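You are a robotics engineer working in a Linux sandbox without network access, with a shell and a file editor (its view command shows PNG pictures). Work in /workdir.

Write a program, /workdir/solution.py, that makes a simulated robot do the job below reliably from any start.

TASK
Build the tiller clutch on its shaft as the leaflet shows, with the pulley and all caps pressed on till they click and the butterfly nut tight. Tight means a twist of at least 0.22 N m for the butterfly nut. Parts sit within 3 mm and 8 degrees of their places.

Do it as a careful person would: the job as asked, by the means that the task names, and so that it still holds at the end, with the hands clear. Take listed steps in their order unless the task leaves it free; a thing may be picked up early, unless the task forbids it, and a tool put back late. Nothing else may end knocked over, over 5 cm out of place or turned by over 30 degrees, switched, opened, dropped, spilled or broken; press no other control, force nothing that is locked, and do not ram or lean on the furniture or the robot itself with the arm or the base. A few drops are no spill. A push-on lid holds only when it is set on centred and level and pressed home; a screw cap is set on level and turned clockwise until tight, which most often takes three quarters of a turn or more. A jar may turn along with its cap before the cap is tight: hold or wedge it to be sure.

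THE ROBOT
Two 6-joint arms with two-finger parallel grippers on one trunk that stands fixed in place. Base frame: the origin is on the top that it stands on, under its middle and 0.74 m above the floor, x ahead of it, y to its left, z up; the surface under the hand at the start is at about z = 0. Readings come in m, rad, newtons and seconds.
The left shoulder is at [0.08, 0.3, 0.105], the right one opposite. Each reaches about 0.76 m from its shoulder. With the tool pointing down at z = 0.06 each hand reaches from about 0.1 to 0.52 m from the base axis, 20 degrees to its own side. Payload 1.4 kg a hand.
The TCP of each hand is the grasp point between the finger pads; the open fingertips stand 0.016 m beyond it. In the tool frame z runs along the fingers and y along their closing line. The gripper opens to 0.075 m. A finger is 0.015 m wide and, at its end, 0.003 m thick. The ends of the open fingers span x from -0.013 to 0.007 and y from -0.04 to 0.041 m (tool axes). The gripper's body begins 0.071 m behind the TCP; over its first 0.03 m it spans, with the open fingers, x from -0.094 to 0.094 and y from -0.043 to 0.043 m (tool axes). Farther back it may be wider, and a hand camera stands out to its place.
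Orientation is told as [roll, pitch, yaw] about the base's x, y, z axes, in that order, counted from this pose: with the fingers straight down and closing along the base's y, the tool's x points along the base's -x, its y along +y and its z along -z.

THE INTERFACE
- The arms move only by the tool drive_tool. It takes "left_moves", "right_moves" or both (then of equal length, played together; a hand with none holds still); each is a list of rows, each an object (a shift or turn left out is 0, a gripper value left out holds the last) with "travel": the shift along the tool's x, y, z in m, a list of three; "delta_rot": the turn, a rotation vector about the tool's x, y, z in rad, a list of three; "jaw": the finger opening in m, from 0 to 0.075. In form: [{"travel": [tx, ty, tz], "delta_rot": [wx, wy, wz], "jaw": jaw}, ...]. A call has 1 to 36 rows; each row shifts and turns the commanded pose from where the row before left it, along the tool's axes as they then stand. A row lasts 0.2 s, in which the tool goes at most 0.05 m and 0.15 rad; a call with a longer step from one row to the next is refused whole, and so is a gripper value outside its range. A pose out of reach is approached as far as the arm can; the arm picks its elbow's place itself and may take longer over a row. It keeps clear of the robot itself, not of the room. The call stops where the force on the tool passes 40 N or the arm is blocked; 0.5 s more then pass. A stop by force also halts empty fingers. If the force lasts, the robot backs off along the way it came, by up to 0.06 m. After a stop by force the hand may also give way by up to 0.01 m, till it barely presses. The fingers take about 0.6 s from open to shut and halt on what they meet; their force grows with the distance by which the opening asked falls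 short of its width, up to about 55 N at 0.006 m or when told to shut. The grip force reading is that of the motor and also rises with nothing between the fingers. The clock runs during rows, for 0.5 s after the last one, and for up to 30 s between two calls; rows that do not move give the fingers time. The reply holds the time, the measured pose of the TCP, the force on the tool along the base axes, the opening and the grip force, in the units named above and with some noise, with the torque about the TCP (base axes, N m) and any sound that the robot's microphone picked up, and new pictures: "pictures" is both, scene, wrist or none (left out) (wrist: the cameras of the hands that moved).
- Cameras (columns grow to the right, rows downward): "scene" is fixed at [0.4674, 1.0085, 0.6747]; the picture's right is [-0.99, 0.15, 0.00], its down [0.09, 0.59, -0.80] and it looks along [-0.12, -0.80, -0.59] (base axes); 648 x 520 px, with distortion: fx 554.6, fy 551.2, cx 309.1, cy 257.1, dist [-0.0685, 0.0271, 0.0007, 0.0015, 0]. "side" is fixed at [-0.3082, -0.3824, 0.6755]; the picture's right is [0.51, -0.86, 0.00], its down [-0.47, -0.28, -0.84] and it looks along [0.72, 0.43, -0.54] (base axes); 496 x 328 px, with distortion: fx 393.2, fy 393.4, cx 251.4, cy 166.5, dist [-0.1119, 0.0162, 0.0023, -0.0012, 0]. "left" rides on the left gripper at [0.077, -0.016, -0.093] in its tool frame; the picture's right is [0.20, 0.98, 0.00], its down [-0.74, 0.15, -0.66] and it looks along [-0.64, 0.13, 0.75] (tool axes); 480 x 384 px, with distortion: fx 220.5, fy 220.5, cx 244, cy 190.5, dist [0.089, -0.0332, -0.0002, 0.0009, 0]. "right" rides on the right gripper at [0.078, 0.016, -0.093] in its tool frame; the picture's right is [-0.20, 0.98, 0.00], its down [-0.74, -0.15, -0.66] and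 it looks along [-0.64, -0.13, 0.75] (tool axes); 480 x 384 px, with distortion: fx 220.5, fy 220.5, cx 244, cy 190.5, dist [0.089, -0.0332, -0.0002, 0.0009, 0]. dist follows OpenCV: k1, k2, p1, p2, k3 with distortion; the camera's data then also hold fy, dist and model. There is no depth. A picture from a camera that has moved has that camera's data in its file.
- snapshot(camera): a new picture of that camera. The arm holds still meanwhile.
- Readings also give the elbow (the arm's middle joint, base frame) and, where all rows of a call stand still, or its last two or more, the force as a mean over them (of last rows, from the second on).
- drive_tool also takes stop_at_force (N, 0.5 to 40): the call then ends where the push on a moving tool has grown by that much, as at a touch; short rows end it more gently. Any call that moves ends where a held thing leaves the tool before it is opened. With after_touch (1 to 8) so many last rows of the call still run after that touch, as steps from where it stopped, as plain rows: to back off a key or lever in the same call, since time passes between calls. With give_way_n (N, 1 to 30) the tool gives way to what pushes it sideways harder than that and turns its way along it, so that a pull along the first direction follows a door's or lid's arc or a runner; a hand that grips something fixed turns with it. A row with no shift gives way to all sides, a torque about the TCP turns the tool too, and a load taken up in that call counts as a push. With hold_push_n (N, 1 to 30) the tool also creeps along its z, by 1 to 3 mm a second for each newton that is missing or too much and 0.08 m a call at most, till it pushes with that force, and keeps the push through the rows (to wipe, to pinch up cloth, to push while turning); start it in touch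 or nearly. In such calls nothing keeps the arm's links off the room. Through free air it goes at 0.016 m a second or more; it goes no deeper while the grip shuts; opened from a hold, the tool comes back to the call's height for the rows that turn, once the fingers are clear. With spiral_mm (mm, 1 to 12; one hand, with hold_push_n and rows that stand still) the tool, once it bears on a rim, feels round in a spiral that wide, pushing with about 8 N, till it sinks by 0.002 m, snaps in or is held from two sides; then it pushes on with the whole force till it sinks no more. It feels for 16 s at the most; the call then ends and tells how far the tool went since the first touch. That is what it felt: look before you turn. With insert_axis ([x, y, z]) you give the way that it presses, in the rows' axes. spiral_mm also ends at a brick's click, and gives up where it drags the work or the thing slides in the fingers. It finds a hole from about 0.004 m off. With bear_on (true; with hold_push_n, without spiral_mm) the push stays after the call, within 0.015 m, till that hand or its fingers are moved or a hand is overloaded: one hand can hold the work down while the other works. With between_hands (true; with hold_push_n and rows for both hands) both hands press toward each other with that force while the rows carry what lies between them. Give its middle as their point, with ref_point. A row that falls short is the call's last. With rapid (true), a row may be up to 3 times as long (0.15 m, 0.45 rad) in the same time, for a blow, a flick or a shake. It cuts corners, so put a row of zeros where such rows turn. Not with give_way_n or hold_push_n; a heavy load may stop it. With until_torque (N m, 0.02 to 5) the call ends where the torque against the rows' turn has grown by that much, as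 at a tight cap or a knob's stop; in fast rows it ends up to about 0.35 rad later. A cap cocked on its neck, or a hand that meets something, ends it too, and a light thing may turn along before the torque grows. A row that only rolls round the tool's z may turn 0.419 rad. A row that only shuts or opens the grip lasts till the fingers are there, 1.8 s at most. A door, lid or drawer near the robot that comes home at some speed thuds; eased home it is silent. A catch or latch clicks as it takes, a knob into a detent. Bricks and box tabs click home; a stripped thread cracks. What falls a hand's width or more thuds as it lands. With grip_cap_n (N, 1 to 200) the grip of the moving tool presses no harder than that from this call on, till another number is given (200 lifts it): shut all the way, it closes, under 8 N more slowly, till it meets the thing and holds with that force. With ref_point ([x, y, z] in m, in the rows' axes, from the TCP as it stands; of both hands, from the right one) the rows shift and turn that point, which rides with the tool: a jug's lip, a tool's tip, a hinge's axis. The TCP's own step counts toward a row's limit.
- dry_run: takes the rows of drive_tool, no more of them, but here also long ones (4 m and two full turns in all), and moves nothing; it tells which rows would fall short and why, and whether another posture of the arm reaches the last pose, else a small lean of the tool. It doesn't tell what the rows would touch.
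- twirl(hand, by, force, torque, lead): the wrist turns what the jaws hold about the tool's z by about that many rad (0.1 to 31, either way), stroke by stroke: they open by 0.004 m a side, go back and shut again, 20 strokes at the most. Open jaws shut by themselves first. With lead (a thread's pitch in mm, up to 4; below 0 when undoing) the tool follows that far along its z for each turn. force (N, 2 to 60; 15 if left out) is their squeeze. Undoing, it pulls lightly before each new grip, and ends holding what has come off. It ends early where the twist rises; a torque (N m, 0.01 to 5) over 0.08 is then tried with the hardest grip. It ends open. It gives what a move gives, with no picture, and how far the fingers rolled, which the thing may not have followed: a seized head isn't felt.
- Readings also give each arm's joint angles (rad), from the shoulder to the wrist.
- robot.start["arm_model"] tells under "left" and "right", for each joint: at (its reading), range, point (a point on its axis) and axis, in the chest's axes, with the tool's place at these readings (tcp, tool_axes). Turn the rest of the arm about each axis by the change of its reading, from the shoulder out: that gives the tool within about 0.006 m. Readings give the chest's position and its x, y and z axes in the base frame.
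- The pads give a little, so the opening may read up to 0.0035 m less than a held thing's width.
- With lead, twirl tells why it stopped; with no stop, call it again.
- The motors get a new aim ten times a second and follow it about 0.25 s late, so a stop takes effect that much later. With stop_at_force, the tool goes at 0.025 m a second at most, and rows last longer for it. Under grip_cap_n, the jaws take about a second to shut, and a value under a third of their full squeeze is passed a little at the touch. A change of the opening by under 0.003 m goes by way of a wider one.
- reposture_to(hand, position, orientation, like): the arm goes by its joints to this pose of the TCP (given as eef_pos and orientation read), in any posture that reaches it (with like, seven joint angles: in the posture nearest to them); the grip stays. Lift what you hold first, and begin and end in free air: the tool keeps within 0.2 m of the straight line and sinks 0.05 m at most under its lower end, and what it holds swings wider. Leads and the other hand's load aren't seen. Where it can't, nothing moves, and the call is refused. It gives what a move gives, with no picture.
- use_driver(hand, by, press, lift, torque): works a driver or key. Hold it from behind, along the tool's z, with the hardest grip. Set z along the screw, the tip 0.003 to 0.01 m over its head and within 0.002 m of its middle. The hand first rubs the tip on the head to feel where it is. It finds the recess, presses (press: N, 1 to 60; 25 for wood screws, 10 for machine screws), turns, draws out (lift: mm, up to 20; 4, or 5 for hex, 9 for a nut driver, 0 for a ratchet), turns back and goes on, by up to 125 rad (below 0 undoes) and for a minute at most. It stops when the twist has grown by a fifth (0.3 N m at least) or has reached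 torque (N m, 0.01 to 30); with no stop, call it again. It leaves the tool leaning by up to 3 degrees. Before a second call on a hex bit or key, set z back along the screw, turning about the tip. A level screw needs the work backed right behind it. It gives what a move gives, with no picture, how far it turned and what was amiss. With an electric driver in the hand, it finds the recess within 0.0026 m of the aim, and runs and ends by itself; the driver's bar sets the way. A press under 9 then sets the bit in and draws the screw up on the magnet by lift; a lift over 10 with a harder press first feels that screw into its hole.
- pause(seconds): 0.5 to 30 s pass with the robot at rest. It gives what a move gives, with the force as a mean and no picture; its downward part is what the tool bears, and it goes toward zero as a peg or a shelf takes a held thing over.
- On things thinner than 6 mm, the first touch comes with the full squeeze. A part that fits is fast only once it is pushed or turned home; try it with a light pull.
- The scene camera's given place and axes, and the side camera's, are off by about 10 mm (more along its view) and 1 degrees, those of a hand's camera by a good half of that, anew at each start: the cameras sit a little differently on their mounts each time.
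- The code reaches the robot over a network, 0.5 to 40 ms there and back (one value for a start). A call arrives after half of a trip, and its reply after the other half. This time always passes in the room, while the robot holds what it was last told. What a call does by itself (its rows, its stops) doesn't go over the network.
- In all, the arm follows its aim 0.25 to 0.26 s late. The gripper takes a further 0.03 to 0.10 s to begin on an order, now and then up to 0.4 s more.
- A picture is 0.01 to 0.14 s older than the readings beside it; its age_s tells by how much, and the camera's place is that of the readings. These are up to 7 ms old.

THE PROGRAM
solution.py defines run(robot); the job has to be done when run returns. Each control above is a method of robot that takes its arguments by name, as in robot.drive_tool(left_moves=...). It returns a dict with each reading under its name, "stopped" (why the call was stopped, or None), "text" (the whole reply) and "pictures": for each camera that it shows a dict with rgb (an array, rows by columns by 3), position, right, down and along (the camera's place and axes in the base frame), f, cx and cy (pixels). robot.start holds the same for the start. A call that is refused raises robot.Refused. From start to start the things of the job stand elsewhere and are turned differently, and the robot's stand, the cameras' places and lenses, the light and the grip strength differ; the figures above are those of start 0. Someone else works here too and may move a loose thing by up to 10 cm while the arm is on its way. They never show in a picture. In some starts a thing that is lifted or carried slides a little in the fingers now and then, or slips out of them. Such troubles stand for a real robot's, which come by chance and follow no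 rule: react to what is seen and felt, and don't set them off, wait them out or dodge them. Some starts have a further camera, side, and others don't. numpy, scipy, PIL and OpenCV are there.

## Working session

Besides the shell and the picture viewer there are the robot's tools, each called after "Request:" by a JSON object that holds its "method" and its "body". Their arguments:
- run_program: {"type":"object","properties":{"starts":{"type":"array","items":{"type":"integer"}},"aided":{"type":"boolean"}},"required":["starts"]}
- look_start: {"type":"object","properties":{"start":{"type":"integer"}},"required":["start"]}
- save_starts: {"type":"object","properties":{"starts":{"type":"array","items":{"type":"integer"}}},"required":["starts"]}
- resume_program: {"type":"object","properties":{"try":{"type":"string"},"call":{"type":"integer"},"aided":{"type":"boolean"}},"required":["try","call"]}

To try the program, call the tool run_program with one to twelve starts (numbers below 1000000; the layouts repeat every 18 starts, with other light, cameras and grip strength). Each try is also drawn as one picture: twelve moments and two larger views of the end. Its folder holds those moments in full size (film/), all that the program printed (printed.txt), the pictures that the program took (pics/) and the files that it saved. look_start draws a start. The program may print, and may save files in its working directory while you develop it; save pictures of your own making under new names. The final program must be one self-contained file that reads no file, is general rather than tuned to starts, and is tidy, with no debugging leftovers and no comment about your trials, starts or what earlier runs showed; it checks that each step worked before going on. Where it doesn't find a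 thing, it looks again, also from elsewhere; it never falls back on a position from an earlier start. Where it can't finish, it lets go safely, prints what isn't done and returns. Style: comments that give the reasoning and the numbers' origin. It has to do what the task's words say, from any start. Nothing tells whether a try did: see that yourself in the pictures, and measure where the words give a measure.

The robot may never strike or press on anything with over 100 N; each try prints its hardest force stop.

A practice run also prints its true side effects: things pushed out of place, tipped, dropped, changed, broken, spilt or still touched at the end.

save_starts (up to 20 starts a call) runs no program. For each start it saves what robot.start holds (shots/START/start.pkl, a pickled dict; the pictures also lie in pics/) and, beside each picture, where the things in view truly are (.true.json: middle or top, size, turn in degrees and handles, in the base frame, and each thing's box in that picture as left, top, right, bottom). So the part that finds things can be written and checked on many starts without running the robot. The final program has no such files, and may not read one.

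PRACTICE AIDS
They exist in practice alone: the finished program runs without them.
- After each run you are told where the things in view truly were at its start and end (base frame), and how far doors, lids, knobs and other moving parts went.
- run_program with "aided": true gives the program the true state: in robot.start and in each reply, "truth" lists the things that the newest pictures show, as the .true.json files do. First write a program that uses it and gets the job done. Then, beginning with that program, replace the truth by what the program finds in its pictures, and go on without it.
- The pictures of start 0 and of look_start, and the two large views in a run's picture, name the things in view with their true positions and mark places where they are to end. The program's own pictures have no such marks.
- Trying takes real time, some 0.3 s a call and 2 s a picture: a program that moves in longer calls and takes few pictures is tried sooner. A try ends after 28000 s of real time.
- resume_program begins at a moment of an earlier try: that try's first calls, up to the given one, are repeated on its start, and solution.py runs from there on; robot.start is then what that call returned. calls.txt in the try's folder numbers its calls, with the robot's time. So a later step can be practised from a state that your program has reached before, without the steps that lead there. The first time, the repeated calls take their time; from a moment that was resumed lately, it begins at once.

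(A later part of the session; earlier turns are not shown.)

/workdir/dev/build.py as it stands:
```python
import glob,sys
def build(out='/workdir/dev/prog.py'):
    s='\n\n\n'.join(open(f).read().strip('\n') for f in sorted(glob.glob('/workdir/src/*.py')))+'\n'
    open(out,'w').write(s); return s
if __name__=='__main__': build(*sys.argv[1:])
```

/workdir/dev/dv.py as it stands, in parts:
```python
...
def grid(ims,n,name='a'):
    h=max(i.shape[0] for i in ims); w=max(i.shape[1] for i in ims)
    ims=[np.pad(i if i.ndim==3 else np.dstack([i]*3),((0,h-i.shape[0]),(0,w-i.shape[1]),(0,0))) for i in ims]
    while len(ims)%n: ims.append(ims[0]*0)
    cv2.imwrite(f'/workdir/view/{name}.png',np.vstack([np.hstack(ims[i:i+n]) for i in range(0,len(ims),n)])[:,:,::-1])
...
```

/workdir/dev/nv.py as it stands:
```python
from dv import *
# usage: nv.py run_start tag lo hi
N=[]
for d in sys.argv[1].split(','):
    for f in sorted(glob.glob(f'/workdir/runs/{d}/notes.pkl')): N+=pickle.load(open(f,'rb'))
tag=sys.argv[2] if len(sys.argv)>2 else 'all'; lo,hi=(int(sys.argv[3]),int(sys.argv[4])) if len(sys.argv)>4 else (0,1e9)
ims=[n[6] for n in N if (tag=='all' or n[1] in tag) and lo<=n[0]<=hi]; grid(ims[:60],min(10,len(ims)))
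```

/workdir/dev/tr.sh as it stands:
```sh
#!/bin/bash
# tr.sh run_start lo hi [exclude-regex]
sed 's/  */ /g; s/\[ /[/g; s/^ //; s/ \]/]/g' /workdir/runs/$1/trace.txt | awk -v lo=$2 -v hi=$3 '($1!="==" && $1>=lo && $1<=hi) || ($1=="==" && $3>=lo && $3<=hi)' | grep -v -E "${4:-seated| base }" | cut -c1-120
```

Request:
{"method": "run_program", "body": {"starts": [2,3,7,13,86,88], "aided": true}}

```text
start 2: the program ran to its end; ended at 622 s after 314 calls; force stops 0; side effects: none; picture: runs/045_start2/film.png
truly, at the start (base frame, m): clutch shoe middle [0.231, -0.186, 0.007], turned -136.0 degrees; clutch shoe middle [0.095, -0.044, 0.007], turned 162.0 degrees; clutch shoe middle [0.269, -0.006, 0.007], turned 125.0 degrees; thrust washer middle [0.328, 0.064, 0.023], turned -52.0 degrees; bearing sleeve middle [0.416, -0.021, 0.014], turned 75.0 degrees; clutch drum middle [0.59, -0.27, 0.025], turned 120.0 degrees; top washer middle [0.363, 0.02, 0.023], turned -52.0 degrees; pin cap middle [0.356, -0.284, 0.005], turned 175.0 degrees; pin cap middle [0.515, -0.201, 0.005], turned -161.0 degrees; pin cap middle [0.228, -0.06, 0.005], turned -6.0 degrees; belt pulley middle [0.469, -0.361, 0.009], turned 134.0 degrees; butterfly nut middle [0.334, -0.061, 0.011], turned 19.0 degrees; thread cap middle [0.658, -0.391, 0.007], turned 101.0 degrees; washer peg board middle [0.345, 0.042, 0.014], turned -52.0 degrees; clutch leaflet middle [0.586, 0.035, 0.133], turned -49.0 degrees
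truly, at the end (base frame, m): clutch shoe middle [0.388, -0.203, 0.052], turned -100.0 degrees; clutch shoe middle [0.37, -0.155, 0.052], turned 140.0 degrees; clutch shoe middle [0.42, -0.163, 0.052], turned 21.0 degrees; thrust washer middle [0.328, 0.064, 0.023], turned -52.0 degrees; bearing sleeve middle [0.416, -0.021, 0.014], turned 75.0 degrees; clutch drum middle [0.59, -0.27, 0.025], turned 120.0 degrees; top washer middle [0.363, 0.02, 0.023], turned -52.0 degrees; pin cap middle [0.611, -0.164, 0.007], turned 48.0 degrees; pin cap middle [0.384, -0.141, 0.063], turned -102.0 degrees; pin cap middle [0.424, -0.182, 0.063], turned -61.0 degrees; belt pulley middle [0.469, -0.361, 0.009], turned 134.0 degrees; butterfly nut middle [0.334, -0.061, 0.011], turned 19.0 degrees; thread cap middle [0.658, -0.391, 0.007], turned 101.0 degrees; clutch leaflet middle [0.586, 0.035, 0.133], turned -49.0 degrees; washer peg board middle [0.345, 0.042, 0.014], turned -52.0 degrees
79 DROPPED shoe ([0.268, -0.181, 0.007], 0, 123)
161 DROPPED pin cap ([0.574, -0.34, 0.007], 90, 249)
188 pin cap lies differently than it seemed.
201 DROPPED pin cap ([0.611, -0.164, 0.007], 90, 221)
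214 pin cap is no longer there.
215 Looking again, as no hand gets at the pin cap where it seems to lie.
218 Looking again, as no hand gets at the pin cap where it seems to lie.
229 Looking again, as no hand gets at the pin cap where it seems to lie.
232 Looking again, as no hand gets at the pin cap where it seems to lie.
272 Looking again, as no hand gets at the pin cap where it seems to lie.
275 Looking again, as no hand gets at the pin cap where it seems to lie.
278 Looking again, as no hand gets at the pin cap where it seems to lie.
281 Looking again, as no hand gets at the pin cap where it seems to lie.
284 Looking again, as no hand gets at the pin cap where it seems to lie.
287 Looking again, as no hand gets at the pin cap where it seems to lie.
290 Looking again, as no hand gets at the pin cap where it seems to lie.
293 Looking again, as no hand gets at the pin cap where it seems to lie.
299 Looking again, as no hand gets at the pin cap where it seems to lie.
308 Looking again, as no hand gets at the pin cap where it seems to lie.
314 Looking again, as no hand gets at the pin cap where it seems to lie.
314 GAVE UP the pin cap didn't go on in 18 attempts

start 3: the program ran to its end; ended at 2775 s after 731 calls; force stops 0; side effects: none; picture: runs/045_start3/film.png
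truly, at the start (base frame, m): clutch shoe middle [0.101, -0.014, 0.007], turned -163.0 degrees; clutch shoe middle [0.405, 0.096, 0.007], turned -41.0 degrees; clutch shoe middle [0.517, -0.245, 0.007], turned 20.0 degrees; thrust washer middle [0.463, 0.01, 0.023], turned -87.0 degrees; bearing sleeve middle [0.167, -0.031, 0.014], turned -104.0 degrees; clutch drum middle [0.325, -0.364, 0.025], turned 142.0 degrees; top washer middle [0.466, -0.046, 0.023], turned -87.0 degrees; pin cap middle [0.209, 0.03, 0.005], turned -73.0 degrees; pin cap middle [0.442, -0.112, 0.005], turned 177.0 degrees; pin cap middle [0.343, -0.037, 0.005], turned 31.0 degrees; belt pulley middle [0.337, -0.59, 0.009], turned 49.0 degrees; butterfly nut middle [0.169, -0.354, 0.011], turned 168.0 degrees; thread cap middle [0.302, -0.483, 0.007], turned 125.0 degrees; washer peg board middle [0.464, -0.018, 0.014], turned -87.0 degrees; clutch leaflet middle [0.676, -0.132, 0.133], turned -88.0 degrees
truly, at the end (base frame, m): clutch shoe middle [0.352, -0.171, 0.052], turned 95.0 degrees; clutch shoe middle [0.382, -0.212, 0.052], turned -25.0 degrees; clutch shoe middle [0.426, -0.224, 0.019], turned 39.0 degrees; thrust washer middle [0.463, 0.01, 0.023], turned -87.0 degrees; bearing sleeve middle [0.167, -0.031, 0.014], turned -104.0 degrees; clutch drum middle [0.325, -0.364, 0.025], turned 142.0 degrees; top washer middle [0.466, -0.046, 0.023], turned -87.0 degrees; pin cap middle [0.209, 0.03, 0.005], turned -73.0 degrees; pin cap middle [0.442, -0.112, 0.005], turned 177.0 degrees; pin cap middle [0.343, -0.037, 0.005], turned 31.0 degrees; belt pulley middle [0.337, -0.59, 0.009], turned 49.0 degrees; butterfly nut middle [0.169, -0.354, 0.011], turned 168.0 degrees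; thread cap middle [0.302, -0.483, 0.007], turned 125.0 degrees; washer peg board middle [0.464, -0.018, 0.014], turned -87.0 degrees; clutch leaflet middle [0.676, -0.132, 0.133], turned -88.0 degrees
63 DROPPED shoe ([0.426, -0.224, 0.019], 90, 77)
142 shoe doesn't go on.
143 Recovering by other means, as the left arm can't reach there.
182 DROPPED shoe ([0.229, -0.009, 0.007], 0, 228)
265 shoe doesn't show where it was.
288 shoe doesn't show where it was.
300 shoe doesn't show where it was.
325 shoe doesn't show where it was.
372 shoe doesn't show where it was.
392 shoe doesn't show where it was.
403 shoe doesn't show where it was.
469 shoe doesn't show where it was.
484 shoe doesn't show where it was.
496 shoe doesn't show where it was.
534 Looking again, as no hand gets at the shoe where it seems to lie.
559 shoe doesn't show where it was.
567 shoe doesn't show where it was.
594 shoe doesn't show where it was.
677 shoe doesn't show where it was.
695 shoe doesn't show where it was.
715 shoe doesn't show where it was.
730 shoe doesn't show where it was.
731 GAVE UP the shoe didn't go on in 18 attempts

start 7: the program ran to its end; ended at 2448 s after 1010 calls; force stops 0; side effects: none; picture: runs/045_start7/film.png
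truly, at the start (base frame, m): clutch shoe middle [0.185, 0.115, 0.007], turned -62.0 degrees; clutch shoe middle [0.458, -0.057, 0.007], turned -168.0 degrees; clutch shoe middle [0.219, -0.187, 0.007], turned 150.0 degrees; thrust washer middle [0.256, 0.064, 0.023], turned -32.0 degrees; bearing sleeve middle [0.597, -0.162, 0.014], turned -72.0 degrees; clutch drum middle [0.533, -0.254, 0.025], turned -44.0 degrees; top washer middle [0.303, 0.034, 0.023], turned -32.0 degrees; pin cap middle [0.26, -0.225, 0.005], turned -99.0 degrees; pin cap middle [0.175, -0.147, 0.005], turned -164.0 degrees; pin cap middle [0.413, 0.029, 0.005], turned -105.0 degrees; belt pulley middle [0.696, -0.284, 0.009], turned 58.0 degrees; butterfly nut middle [0.32, -0.329, 0.011], turned 63.0 degrees; thread cap middle [0.535, -0.394, 0.007], turned 176.0 degrees; washer peg board middle [0.279, 0.049, 0.014], turned -32.0 degrees; clutch leaflet middle [0.62, 0.026, 0.133], turned -47.0 degrees
truly, at the end (base frame, m): clutch shoe middle [0.42, -0.163, 0.052], turned 20.0 degrees; clutch shoe middle [0.37, -0.155, 0.052], turned 140.0 degrees; thrust washer middle [0.392, -0.173, 0.068], turned -96.0 degrees; bearing sleeve middle [0.392, -0.173, 0.083], turned -68.0 degrees; clutch drum middle [0.392, -0.174, 0.071], turned -30.0 degrees; top washer middle [0.401, -0.137, 0.082], turned -21.0 degrees; pin cap middle [0.369, -0.197, 0.063], turned 154.0 degrees; belt pulley middle [0.392, -0.174, 0.081], turned 63.0 degrees; butterfly nut middle [0.32, -0.329, 0.011], turned 63.0 degrees; thread cap middle [0.535, -0.394, 0.007], turned 176.0 degrees; clutch leaflet middle [0.62, 0.026, 0.133], turned -47.0 degrees; washer peg board middle [0.279, 0.049, 0.014], turned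 -32.0 degrees
64 DROPPED shoe ([0.49, -0.081, 0.007], 0, 136)
96 shoe has slipped.
139 shoe doesn't show where it was.
161 Looking again, as no hand gets at the shoe where it seems to lie.
175 shoe lies differently than it seemed.
181 shoe doesn't show where it was.
194 shoe lies differently than it seemed.
205 fingers didn't get the shoe.
211 shoe doesn't show where it was.
243 fingers didn't get the shoe.
275 fingers didn't get the shoe.
305 fingers didn't get the shoe.
363 DROPPED pin cap ([0.344, -0.292, 0.005], 0, 127)
412 pin cap is no longer there.
520 DROPPED pulley ([0.626, -0.166, 0.009], 0, 235)
598 DROPPED top washer ([0.401, -0.137, 0.082], 43, 39)
605 Looking again, as no hand gets at the top washer where it seems to lie.
622 Looking again, as no hand gets at the top washer where it seems to lie.
639 Looking again, as no hand gets at the top washer where it seems to lie.
657 top washer doesn't show where it was.
710 Looking again, as no hand gets at the top washer where it seems to lie.
745 top washer lies differently than it seemed.
747 Looking again, as no hand gets at the top washer where it seems to lie.
815 Looking again, as no hand gets at the top washer where it seems to lie.
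832 Looking again, as no hand gets at the top washer where it seems to lie.
880 top washer lies differently than it seemed.
882 Looking again, as no hand gets at the top washer where it seems to lie.
900 Looking again, as no hand gets at the top washer where it seems to lie.
923 top washer doesn't show where it was.
942 Looking again, as no hand gets at the top washer where it seems to lie.
959 Looking again, as no hand gets at the top washer where it seems to lie.
976 Looking again, as no hand gets at the top washer where it seems to lie.
1008 top washer lies differently than it seemed.
1010 GAVE UP the top washer didn't go on in 18 attempts

start 13: the program ran to its end; ended at 827 s after 466 calls; force stops 0; side effects: none; picture: runs/045_start13/film.png
truly, at the start (base frame, m): clutch shoe middle [0.21, 0.163, 0.007], turned 176.0 degrees; clutch shoe middle [0.26, 0.31, 0.007], turned -154.0 degrees; clutch shoe middle [0.255, 0.509, 0.007], turned -75.0 degrees; thrust washer middle [0.466, 0.291, 0.023], turned -64.0 degrees; bearing sleeve middle [0.552, -0.075, 0.014], turned 18.0 degrees; clutch drum middle [0.148, 0.047, 0.025], turned 122.0 degrees; top washer middle [0.49, 0.241, 0.023], turned -64.0 degrees; pin cap middle [0.549, 0.461, 0.005], turned 150.0 degrees; pin cap middle [0.439, 0.044, 0.005], turned 47.0 degrees; pin cap middle [0.372, 0.552, 0.005], turned 108.0 degrees; belt pulley middle [0.293, -0.013, 0.009], turned 66.0 degrees; butterfly nut middle [0.478, 0.094, 0.011], turned 99.0 degrees; thread cap middle [0.294, -0.151, 0.007], turned -9.0 degrees
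truly, at the end (base frame, m): clutch shoe middle [0.352, 0.23, 0.052], turned 95.0 degrees; clutch shoe middle [0.331, 0.182, 0.052], turned -145.0 degrees; clutch shoe middle [0.382, 0.188, 0.052], turned -25.0 degrees; thrust washer middle [0.466, 0.291, 0.023], turned -64.0 degrees; bearing sleeve middle [0.552, -0.075, 0.014], turned 18.0 degrees; clutch drum middle [0.148, 0.047, 0.025], turned 122.0 degrees; top washer middle [0.49, 0.241, 0.023], turned -64.0 degrees; pin cap middle [0.371, 0.229, 0.063], turned -146.0 degrees; pin cap middle [0.304, -0.223, 0.007], turned 171.0 degrees; belt pulley middle [0.293, -0.013, 0.009], turned 66.0 degrees; butterfly nut middle [0.478, 0.094, 0.011], turned 99.0 degrees; thread cap middle [0.294, -0.151, 0.007], turned -9.0 degrees; washer peg board middle [0.478, 0.266, 0.014], turned -64.0 degrees
77 left arm didn't get through (stopped in row 5 (left hand): the held thing left the tool; t
155 DROPPED pin cap ([0.371, 0.259, 0.017], 90, 61)
212 DROPPED pin cap ([0.503, -0.048, 0.005], 180, 290)
217 Looking again, as no hand gets at the pin cap where it seems to lie.
224 pin cap is no longer there.
262 pin cap is no longer there.
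334 pin cap doesn't go on.
347 pin cap is no longer there.
383 pin cap lies differently than it seemed.
404 pin cap is no longer there.
454 pin cap lies differently than it seemed.
465 fingers didn't get the pin cap.
466 GAVE UP the pin cap didn't go on in 18 attempts

start 86: the program ran to its end; ended at 1827 s after 861 calls; force stops 0; side effects: none; picture: runs/045_start86/film.png
truly, at the start (base frame, m): clutch shoe middle [0.144, -0.162, 0.007], turned -103.0 degrees; clutch shoe middle [0.26, -0.089, 0.007], turned 140.0 degrees; clutch shoe middle [0.092, -0.058, 0.007], turned -59.0 degrees; thrust washer middle [0.327, 0.008, 0.023], turned -58.0 degrees; bearing sleeve middle [0.443, -0.512, 0.014], turned 131.0 degrees; clutch drum middle [0.508, -0.187, 0.025], turned -32.0 degrees; top washer middle [0.356, -0.04, 0.023], turned -58.0 degrees; pin cap middle [0.033, 0.06, 0.005], turned 126.0 degrees; belt pulley middle [0.241, -0.312, 0.009], turned -104.0 degrees; butterfly nut middle [0.539, -0.377, 0.011], turned -129.0 degrees; thread cap middle [0.599, -0.391, 0.007], turned 48.0 degrees; washer peg board middle [0.342, -0.016, 0.014], turned -58.0 degrees; clutch leaflet middle [0.646, -0.047, 0.133], turned -44.0 degrees
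truly, at the end (base frame, m): clutch shoe middle [0.352, -0.238, 0.052], turned -100.0 degrees; clutch shoe middle [0.384, -0.198, 0.052], turned 20.0 degrees; clutch shoe middle [0.334, -0.19, 0.052], turned 140.0 degrees; thrust washer middle [0.357, -0.209, 0.067], turned -62.0 degrees; clutch drum middle [0.356, -0.209, 0.071], turned -30.0 degrees; top washer middle [0.357, -0.208, 0.098], turned -83.0 degrees; pin cap middle [0.349, -0.177, 0.063], turned -176.0 degrees; belt pulley middle [0.356, -0.209, 0.081], turned -52.0 degrees; butterfly nut middle [0.357, -0.209, 0.11], turned 175.0 degrees; thread cap middle [0.357, -0.209, 0.122], turned 73.0 degrees
87 shoe is no longer there.
100 DROPPED shoe ([0.244, -0.136, 0.007], 0, 133)
133 shoe doesn't show where it was.
183 fingers didn't get the shoe.
194 Looking again, as no hand gets at the shoe where it seems to lie.
325 pin cap has slid in the fingers.
330 DROPPED pin cap ([0.022, 0.075, 0.005], 180, 438)
382 right arm can't get there.
384 right arm can't get there.
539 pin cap doesn't go on.
552 pin cap is no longer there.
DONE clicks 5

start 88: the program ran to its end; ended at 1220 s after 685 calls; force stops 0; side effects: none; picture: runs/045_start88/film.png
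truly, at the start (base frame, m): clutch shoe middle [0.23, 0.133, 0.007], turned 92.0 degrees; clutch shoe middle [0.129, 0.145, 0.007], turned -39.0 degrees; clutch shoe middle [0.129, 0.026, 0.007], turned -97.0 degrees; thrust washer middle [0.275, 0.002, 0.023], turned -47.0 degrees; bearing sleeve middle [0.41, -0.047, 0.014], turned 39.0 degrees; clutch drum middle [0.62, -0.389, 0.025], turned -59.0 degrees; top washer middle [0.313, -0.039, 0.023], turned -47.0 degrees; pin cap middle [0.385, 0.089, 0.005], turned 50.0 degrees; belt pulley middle [0.555, -0.134, 0.009], turned -179.0 degrees; butterfly nut middle [0.532, -0.324, 0.011], turned -16.0 degrees; thread cap middle [0.455, -0.281, 0.007], turned -130.0 degrees; washer peg board middle [0.294, -0.018, 0.014], turned -47.0 degrees; clutch leaflet middle [0.571, 0.094, 0.133], turned -43.0 degrees
truly, at the end (base frame, m): clutch shoe middle [0.42, -0.163, 0.052], turned 20.0 degrees; clutch shoe middle [0.369, -0.155, 0.052], turned 140.0 degrees; clutch shoe middle [0.388, -0.202, 0.052], turned -99.0 degrees; thrust washer middle [0.393, -0.173, 0.067], turned -114.0 degrees; bearing sleeve middle [0.392, -0.173, 0.083], turned 24.0 degrees; clutch drum middle [0.392, -0.173, 0.071], turned -35.0 degrees; top washer middle [0.392, -0.174, 0.098], turned 3.0 degrees; belt pulley middle [0.392, -0.173, 0.081], turned 127.0 degrees; butterfly nut middle [0.392, -0.173, 0.11], turned -89.0 degrees; thread cap middle [0.392, -0.173, 0.122], turned 0.0 degrees
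66 right arm didn't get through (stopped in row 5 (right hand): the held thing left the tool;
127 DROPPED shoe ([0.324, 0.073, 0.007], 0, 256)
303 DROPPED pulley ([0.527, -0.142, 0.009], 0, 142)
343 DROPPED top washer ([0.345, -0.044, 0.014], 0, 137)
488 right arm didn't get through (stopped in row 11 (right hand): the held thing left the tool
499 thread cap is no longer there.
519 thread cap is no longer there.
589 thread cap doesn't go on.
592 Recovering by other means, as the right arm didn't get through (stopped in row 16 (right h
642 thread cap has slid in the fingers.
DONE clicks 5
```

```bash
cd /workdir/dev && cat > ts.sh <<'E'
# short trace
bash tr.sh $1 $2 $3 | grep -v ' wide \|^==' | sed 's/Trying again, as the //; s/\(confirm\|grip\|comb\) \[[^]]*\]/\1/; s/pin cap\|thread cap\|bearing //g' | awk '$2=="fed"{n++; if(n>2)next} $2!="fed"{n=0} $3=="search"{printf "s ";next} {print substr($0,1,84)}' | tr '\n' ';' ; echo
E
bash ts.sh 045_start88 480 685; bash ts.sh 045_start13 212 466; python3 nv.py 045_start13 confirm,comb 150 466; cp ../view/a.png ../view/b.png;  python3 nv.py 045_start88 confirm,comb,grip 489 685; python3 -c "
from dv import *
grid([cv2.imread('/workdir/view/%s.png'%n)[:,:,::-1] for n in 'ab'],1)"
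```

```text
480 confirm 1.07 T[455 -281 7] y-130 t0;485 closed [-0.1 0. -0.3] 0.014 T[455 -280 7] y-130 t1;487 grip 0.97 T[456 -280 49] y-130 t1;488 ! right arm didn't get through (stopped in row 11 (right hand): the held thing l;s s 495 plan  right 5.5 0.2 [0.42 -0.27] ;499 !  is no longer there.;500 plan  right F5 9.9 0.0 [0.42 -0.27] ;504 confirm 1.11 T[419 -270 7] y31 t180;507 closed [0.2 -0.3 0.9] 0.014 T[419 -271 7] y31 t178;509 grip 0.5 T[420 -271 50] y31 t178;512 down [-0.6 -1.7 2.] [-0.6 0.5 3.] T[304 -519 7] y31 t179;515 plan  right F5 5.7 0.7 [0.3 -0.52] ;519 !  is no longer there.;520 plan  right 6.3 0.4 [0.31 -0.53] ;524 confirm 1.03 T[304 -519 7] y31 t180;527 closed [0.5 -1.4 0.] 0.014 T[303 -520 7] y29 t180;529 grip 0.87 T[303 -520 52] y29 t180;532 grip 0.91 T[391 -177 148] y165 t179;534 fed [0.3 0.3 7.] [2. 0.6 5.2] T[392 -178 131] y166 t178;537 fed [0.7 0.1 6.3] [-0.1 -1.6 7.9] T[393 -178 130] y166 t178;589 !  doesn't go on.;592 ! Recovering by other means, as the right arm didn't get through (stopped in row;s s s s s s s s 616 plan  right F2 11.1 0.1 [0.4 -0.34] ;620 confirm 1.08 T[404 -340 8] y102 t90;623 closed [0. 0.1 1.3] 0.014 T[404 -340 8] y102 t90;625 grip 0.78 T[403 -340 53] y102 t90;628 down [-0.1 -1.4 0.4] [-0.5 -0.2 5.8] T[144 -83 8] y170 t91;631 plan  left F2 4.0 0.6 [0.14 -0.08] ;636 confirm 0.93 T[140 -82 8] y171 t90;640 closed [0.4 -2.6 0.1] 0.014 T[136 -82 15] y171 t87;642 grip 0.04 T[140 -81 59] y171 t86;642 !  has slid in the fingers.;646 down [-0.2 -0.4 7.1] [-1.1 3.8 8.4] T[144 -118 15] y-171 t87;649 plan  left F2 4.9 0.6 [0.14 -0.12] ;653 confirm 0.91 T[145 -119 7] y-170 t90;656 closed [-0.1 -0.7 0.3] 0.014 T[145 -119 7] y-170 t90;658 grip 0.92 T[146 -118 51] y-170 t90;661 down [0.3 -0.1 6.5] [0.3 0.6 12.1] T[146 78 15] y-60 t16;664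 plan  left 5.9 0.7 [0.14 0.08] ;668 confirm 1.04 T[146 77 7] y-56 t0;671 closed [-0.3 -0.1 -0.1] 0.014 T[146 77 7] y-56 t0;673 grip 0.79 T[147 77 54] y-56 t1;676 grip 0.87 T[391 -172 138] y0 t1;679 fed [0.8 -1.6 1.8] [-1.1 1.4 0.2] T[393 -173 123] y1 t1;
212 ! DROPPED  ([0.503, -0.048, 0.005], 180, 290);212 ! Trying again, as emulated slip.;s 217 plan  left F1 inf 1.2 [0.37 0.26] ;217 ! Looking again, as no hand gets at the  where it seems to lie.;s 220 plan  left F1 3.9 0.7 [0.5 -0.05] ;224 !  is no longer there.;225 plan  right F4 4.7 0.7 [0.5 -0.05] ;230 confirm 1.3 T[503 -48 5] y136 t180;233 closed [0.1 0.5 0.1] 0.0128 T[503 -47 5] y137 t180;235 grip 0.38 T[503 -48 46] y137 t180;238 down [0.6 0.4 0.3] [0.8 -1.5 2.3] T[183 -119 8] y40 t106;241 plan  left F1 5.2 0.6 [0.18 -0.12] ;246 confirm 0.97 T[183 -121 7] y30 t90;249 closed [0.4 -0.2 0.] 0.0128 T[183 -121 8] y29 t90;251 grip 0.94 T[184 -122 50] y29 t90;254 down [0.4 2.2 8.] [-0.2 3.6 6.2] T[182 -116 14] y-124 t15;257 plan  left 3.8 0.1 [0.18 -0.12] ;262 !  is no longer there.;263 plan  left 4.8 0.0 [0.15 -0.12] ;268 confirm 1.01 T[156 -114 5] y-65 t180;271 closed [0.1 -0.2 0.] 0.0128 T[156 -113 5] y-65 t180;273 grip 0.93 T[156 -113 47] y-64 t180;276 grip 0.92 T[323 201 89] y-7 t179;278 fed [0.4 0.2 5.6] [-0.1 0.2 7.] T[323 201 69] y-7 t179;281 fed [0.3 0.1 5.2] [-0.4 -0.6 7.4] T[323 201 69] y-7 t179;334 !  doesn't go on.;339 down [-0.2 0. -1.] [2. -1. 2.9] T[422 1 5] y-17 t180;342 plan  right 5.2 0.6 [0.42 0.] ;347 !  is no longer there.;348 plan  right F4 5.7 0.6 [0.42 -0.] ;352 confirm 0.91 T[422 0 5] y-17 t180;355 closed [0.4 0.3 0.3] 0.0129 T[423 1 5] y-17 t177;357 grip 0.68 T[422 0 45] y-18 t178;360 down [0.9 0.4 -0.4] [-1.4 -1.4 2.8] T[461 -161 9] y102 t104;363 plan  right F1 9.9 0.5 [0.46 -0.16] ;367 confirm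 1.19 T[459 -162 7] y112 t90;370 closed [0.6 0.6 -0.2] 0.0126 T[459 -162 8] y112 t90;372 grip 0.77 T[459 -163 51] y112 t90;375 down [-0.2 -0.1 0.4] [0. -0.1 3.1] T[382 -118 7] y150 t90;378 plan  left F1 7.6 0.5 [0.38 -0.12] ;383 confirm 0.83 T[382 -118 7] y150 t90;383 !  lies differently than it seemed.;384 plan  right F1 7.0 0.7 [0.38 -0.12] ;389 confirm 0.93 T[382 -118 7] y150 t90;392 closed [1.5 -0.2 0.7] 0.0126 T[383 -119 7] y151 t88;394 grip 0.89 T[383 -119 53] y151 t88;397 down [0.5 -1.1 2.1] [-1.9 -0.1 2.7] T[422 -199 7] y165 t162;400 plan  right 6.4 0.6 [0.42 -0.2] ;404 !  is no longer there.;405 plan  right F4 7.1 0.7 [0.42 -0.2] ;409 confirm 1.27 T[421 -195 5] y160 t180;412 closed [-0. -0. -0.3] 0.0125 T[421 -195 5] y160 t180;414 grip 0.72 T[422 -195 50] y160 t180;417 down [-0. -0.2 0.6] [0. -0.3 2.5] T[421 -238 8] y-109 t106;420 plan  right F1 10.2 0.1 [0.42 -0.24] ;424 confirm 0.97 T[421 -235 7] y-150 t90;427 closed [-0.2 1.3 1.3] 0.0128 T[420 -235 7] y-153 t89;429 grip 0.94 T[420 -235 52] y-153 t89;432 down [-0.6 0.1 0.6] [-1.7 0. 1.9] T[383 -318 7] y86 t89;435 plan  right F1 7.4 0.6 [0.38 -0.32] ;439 confirm 0.97 T[383 -318 7] y90 t90;442 closed [1.4 0.2 0.9] 0.0126 T[383 -319 7] y88 t89;444 grip 0.85 T[383 -320 54] y89 t90;447 down [1.4 -1. 6.9] [-0.2 -2.3 10.3] T[383 -241 13] y-88 t15;450 plan  right 7.3 0.6 [0.38 -0.24] ;454 confirm 0.73 T[381 -251 7] y-13 t90;454 !  lies differently than it seemed.;455 plan  right 8.6 0.7 [0.39 -0.26] ;459 confirm 0.55 T[381 -251 7] y-13 t90;462 closed [-1.5 0.9 -0.3] 0.0 T[312 -224 7] y-10 t90;465 ! fingers didn't get the .;466 ! GAVE UP the  didn't go on in 18 attempts;
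```

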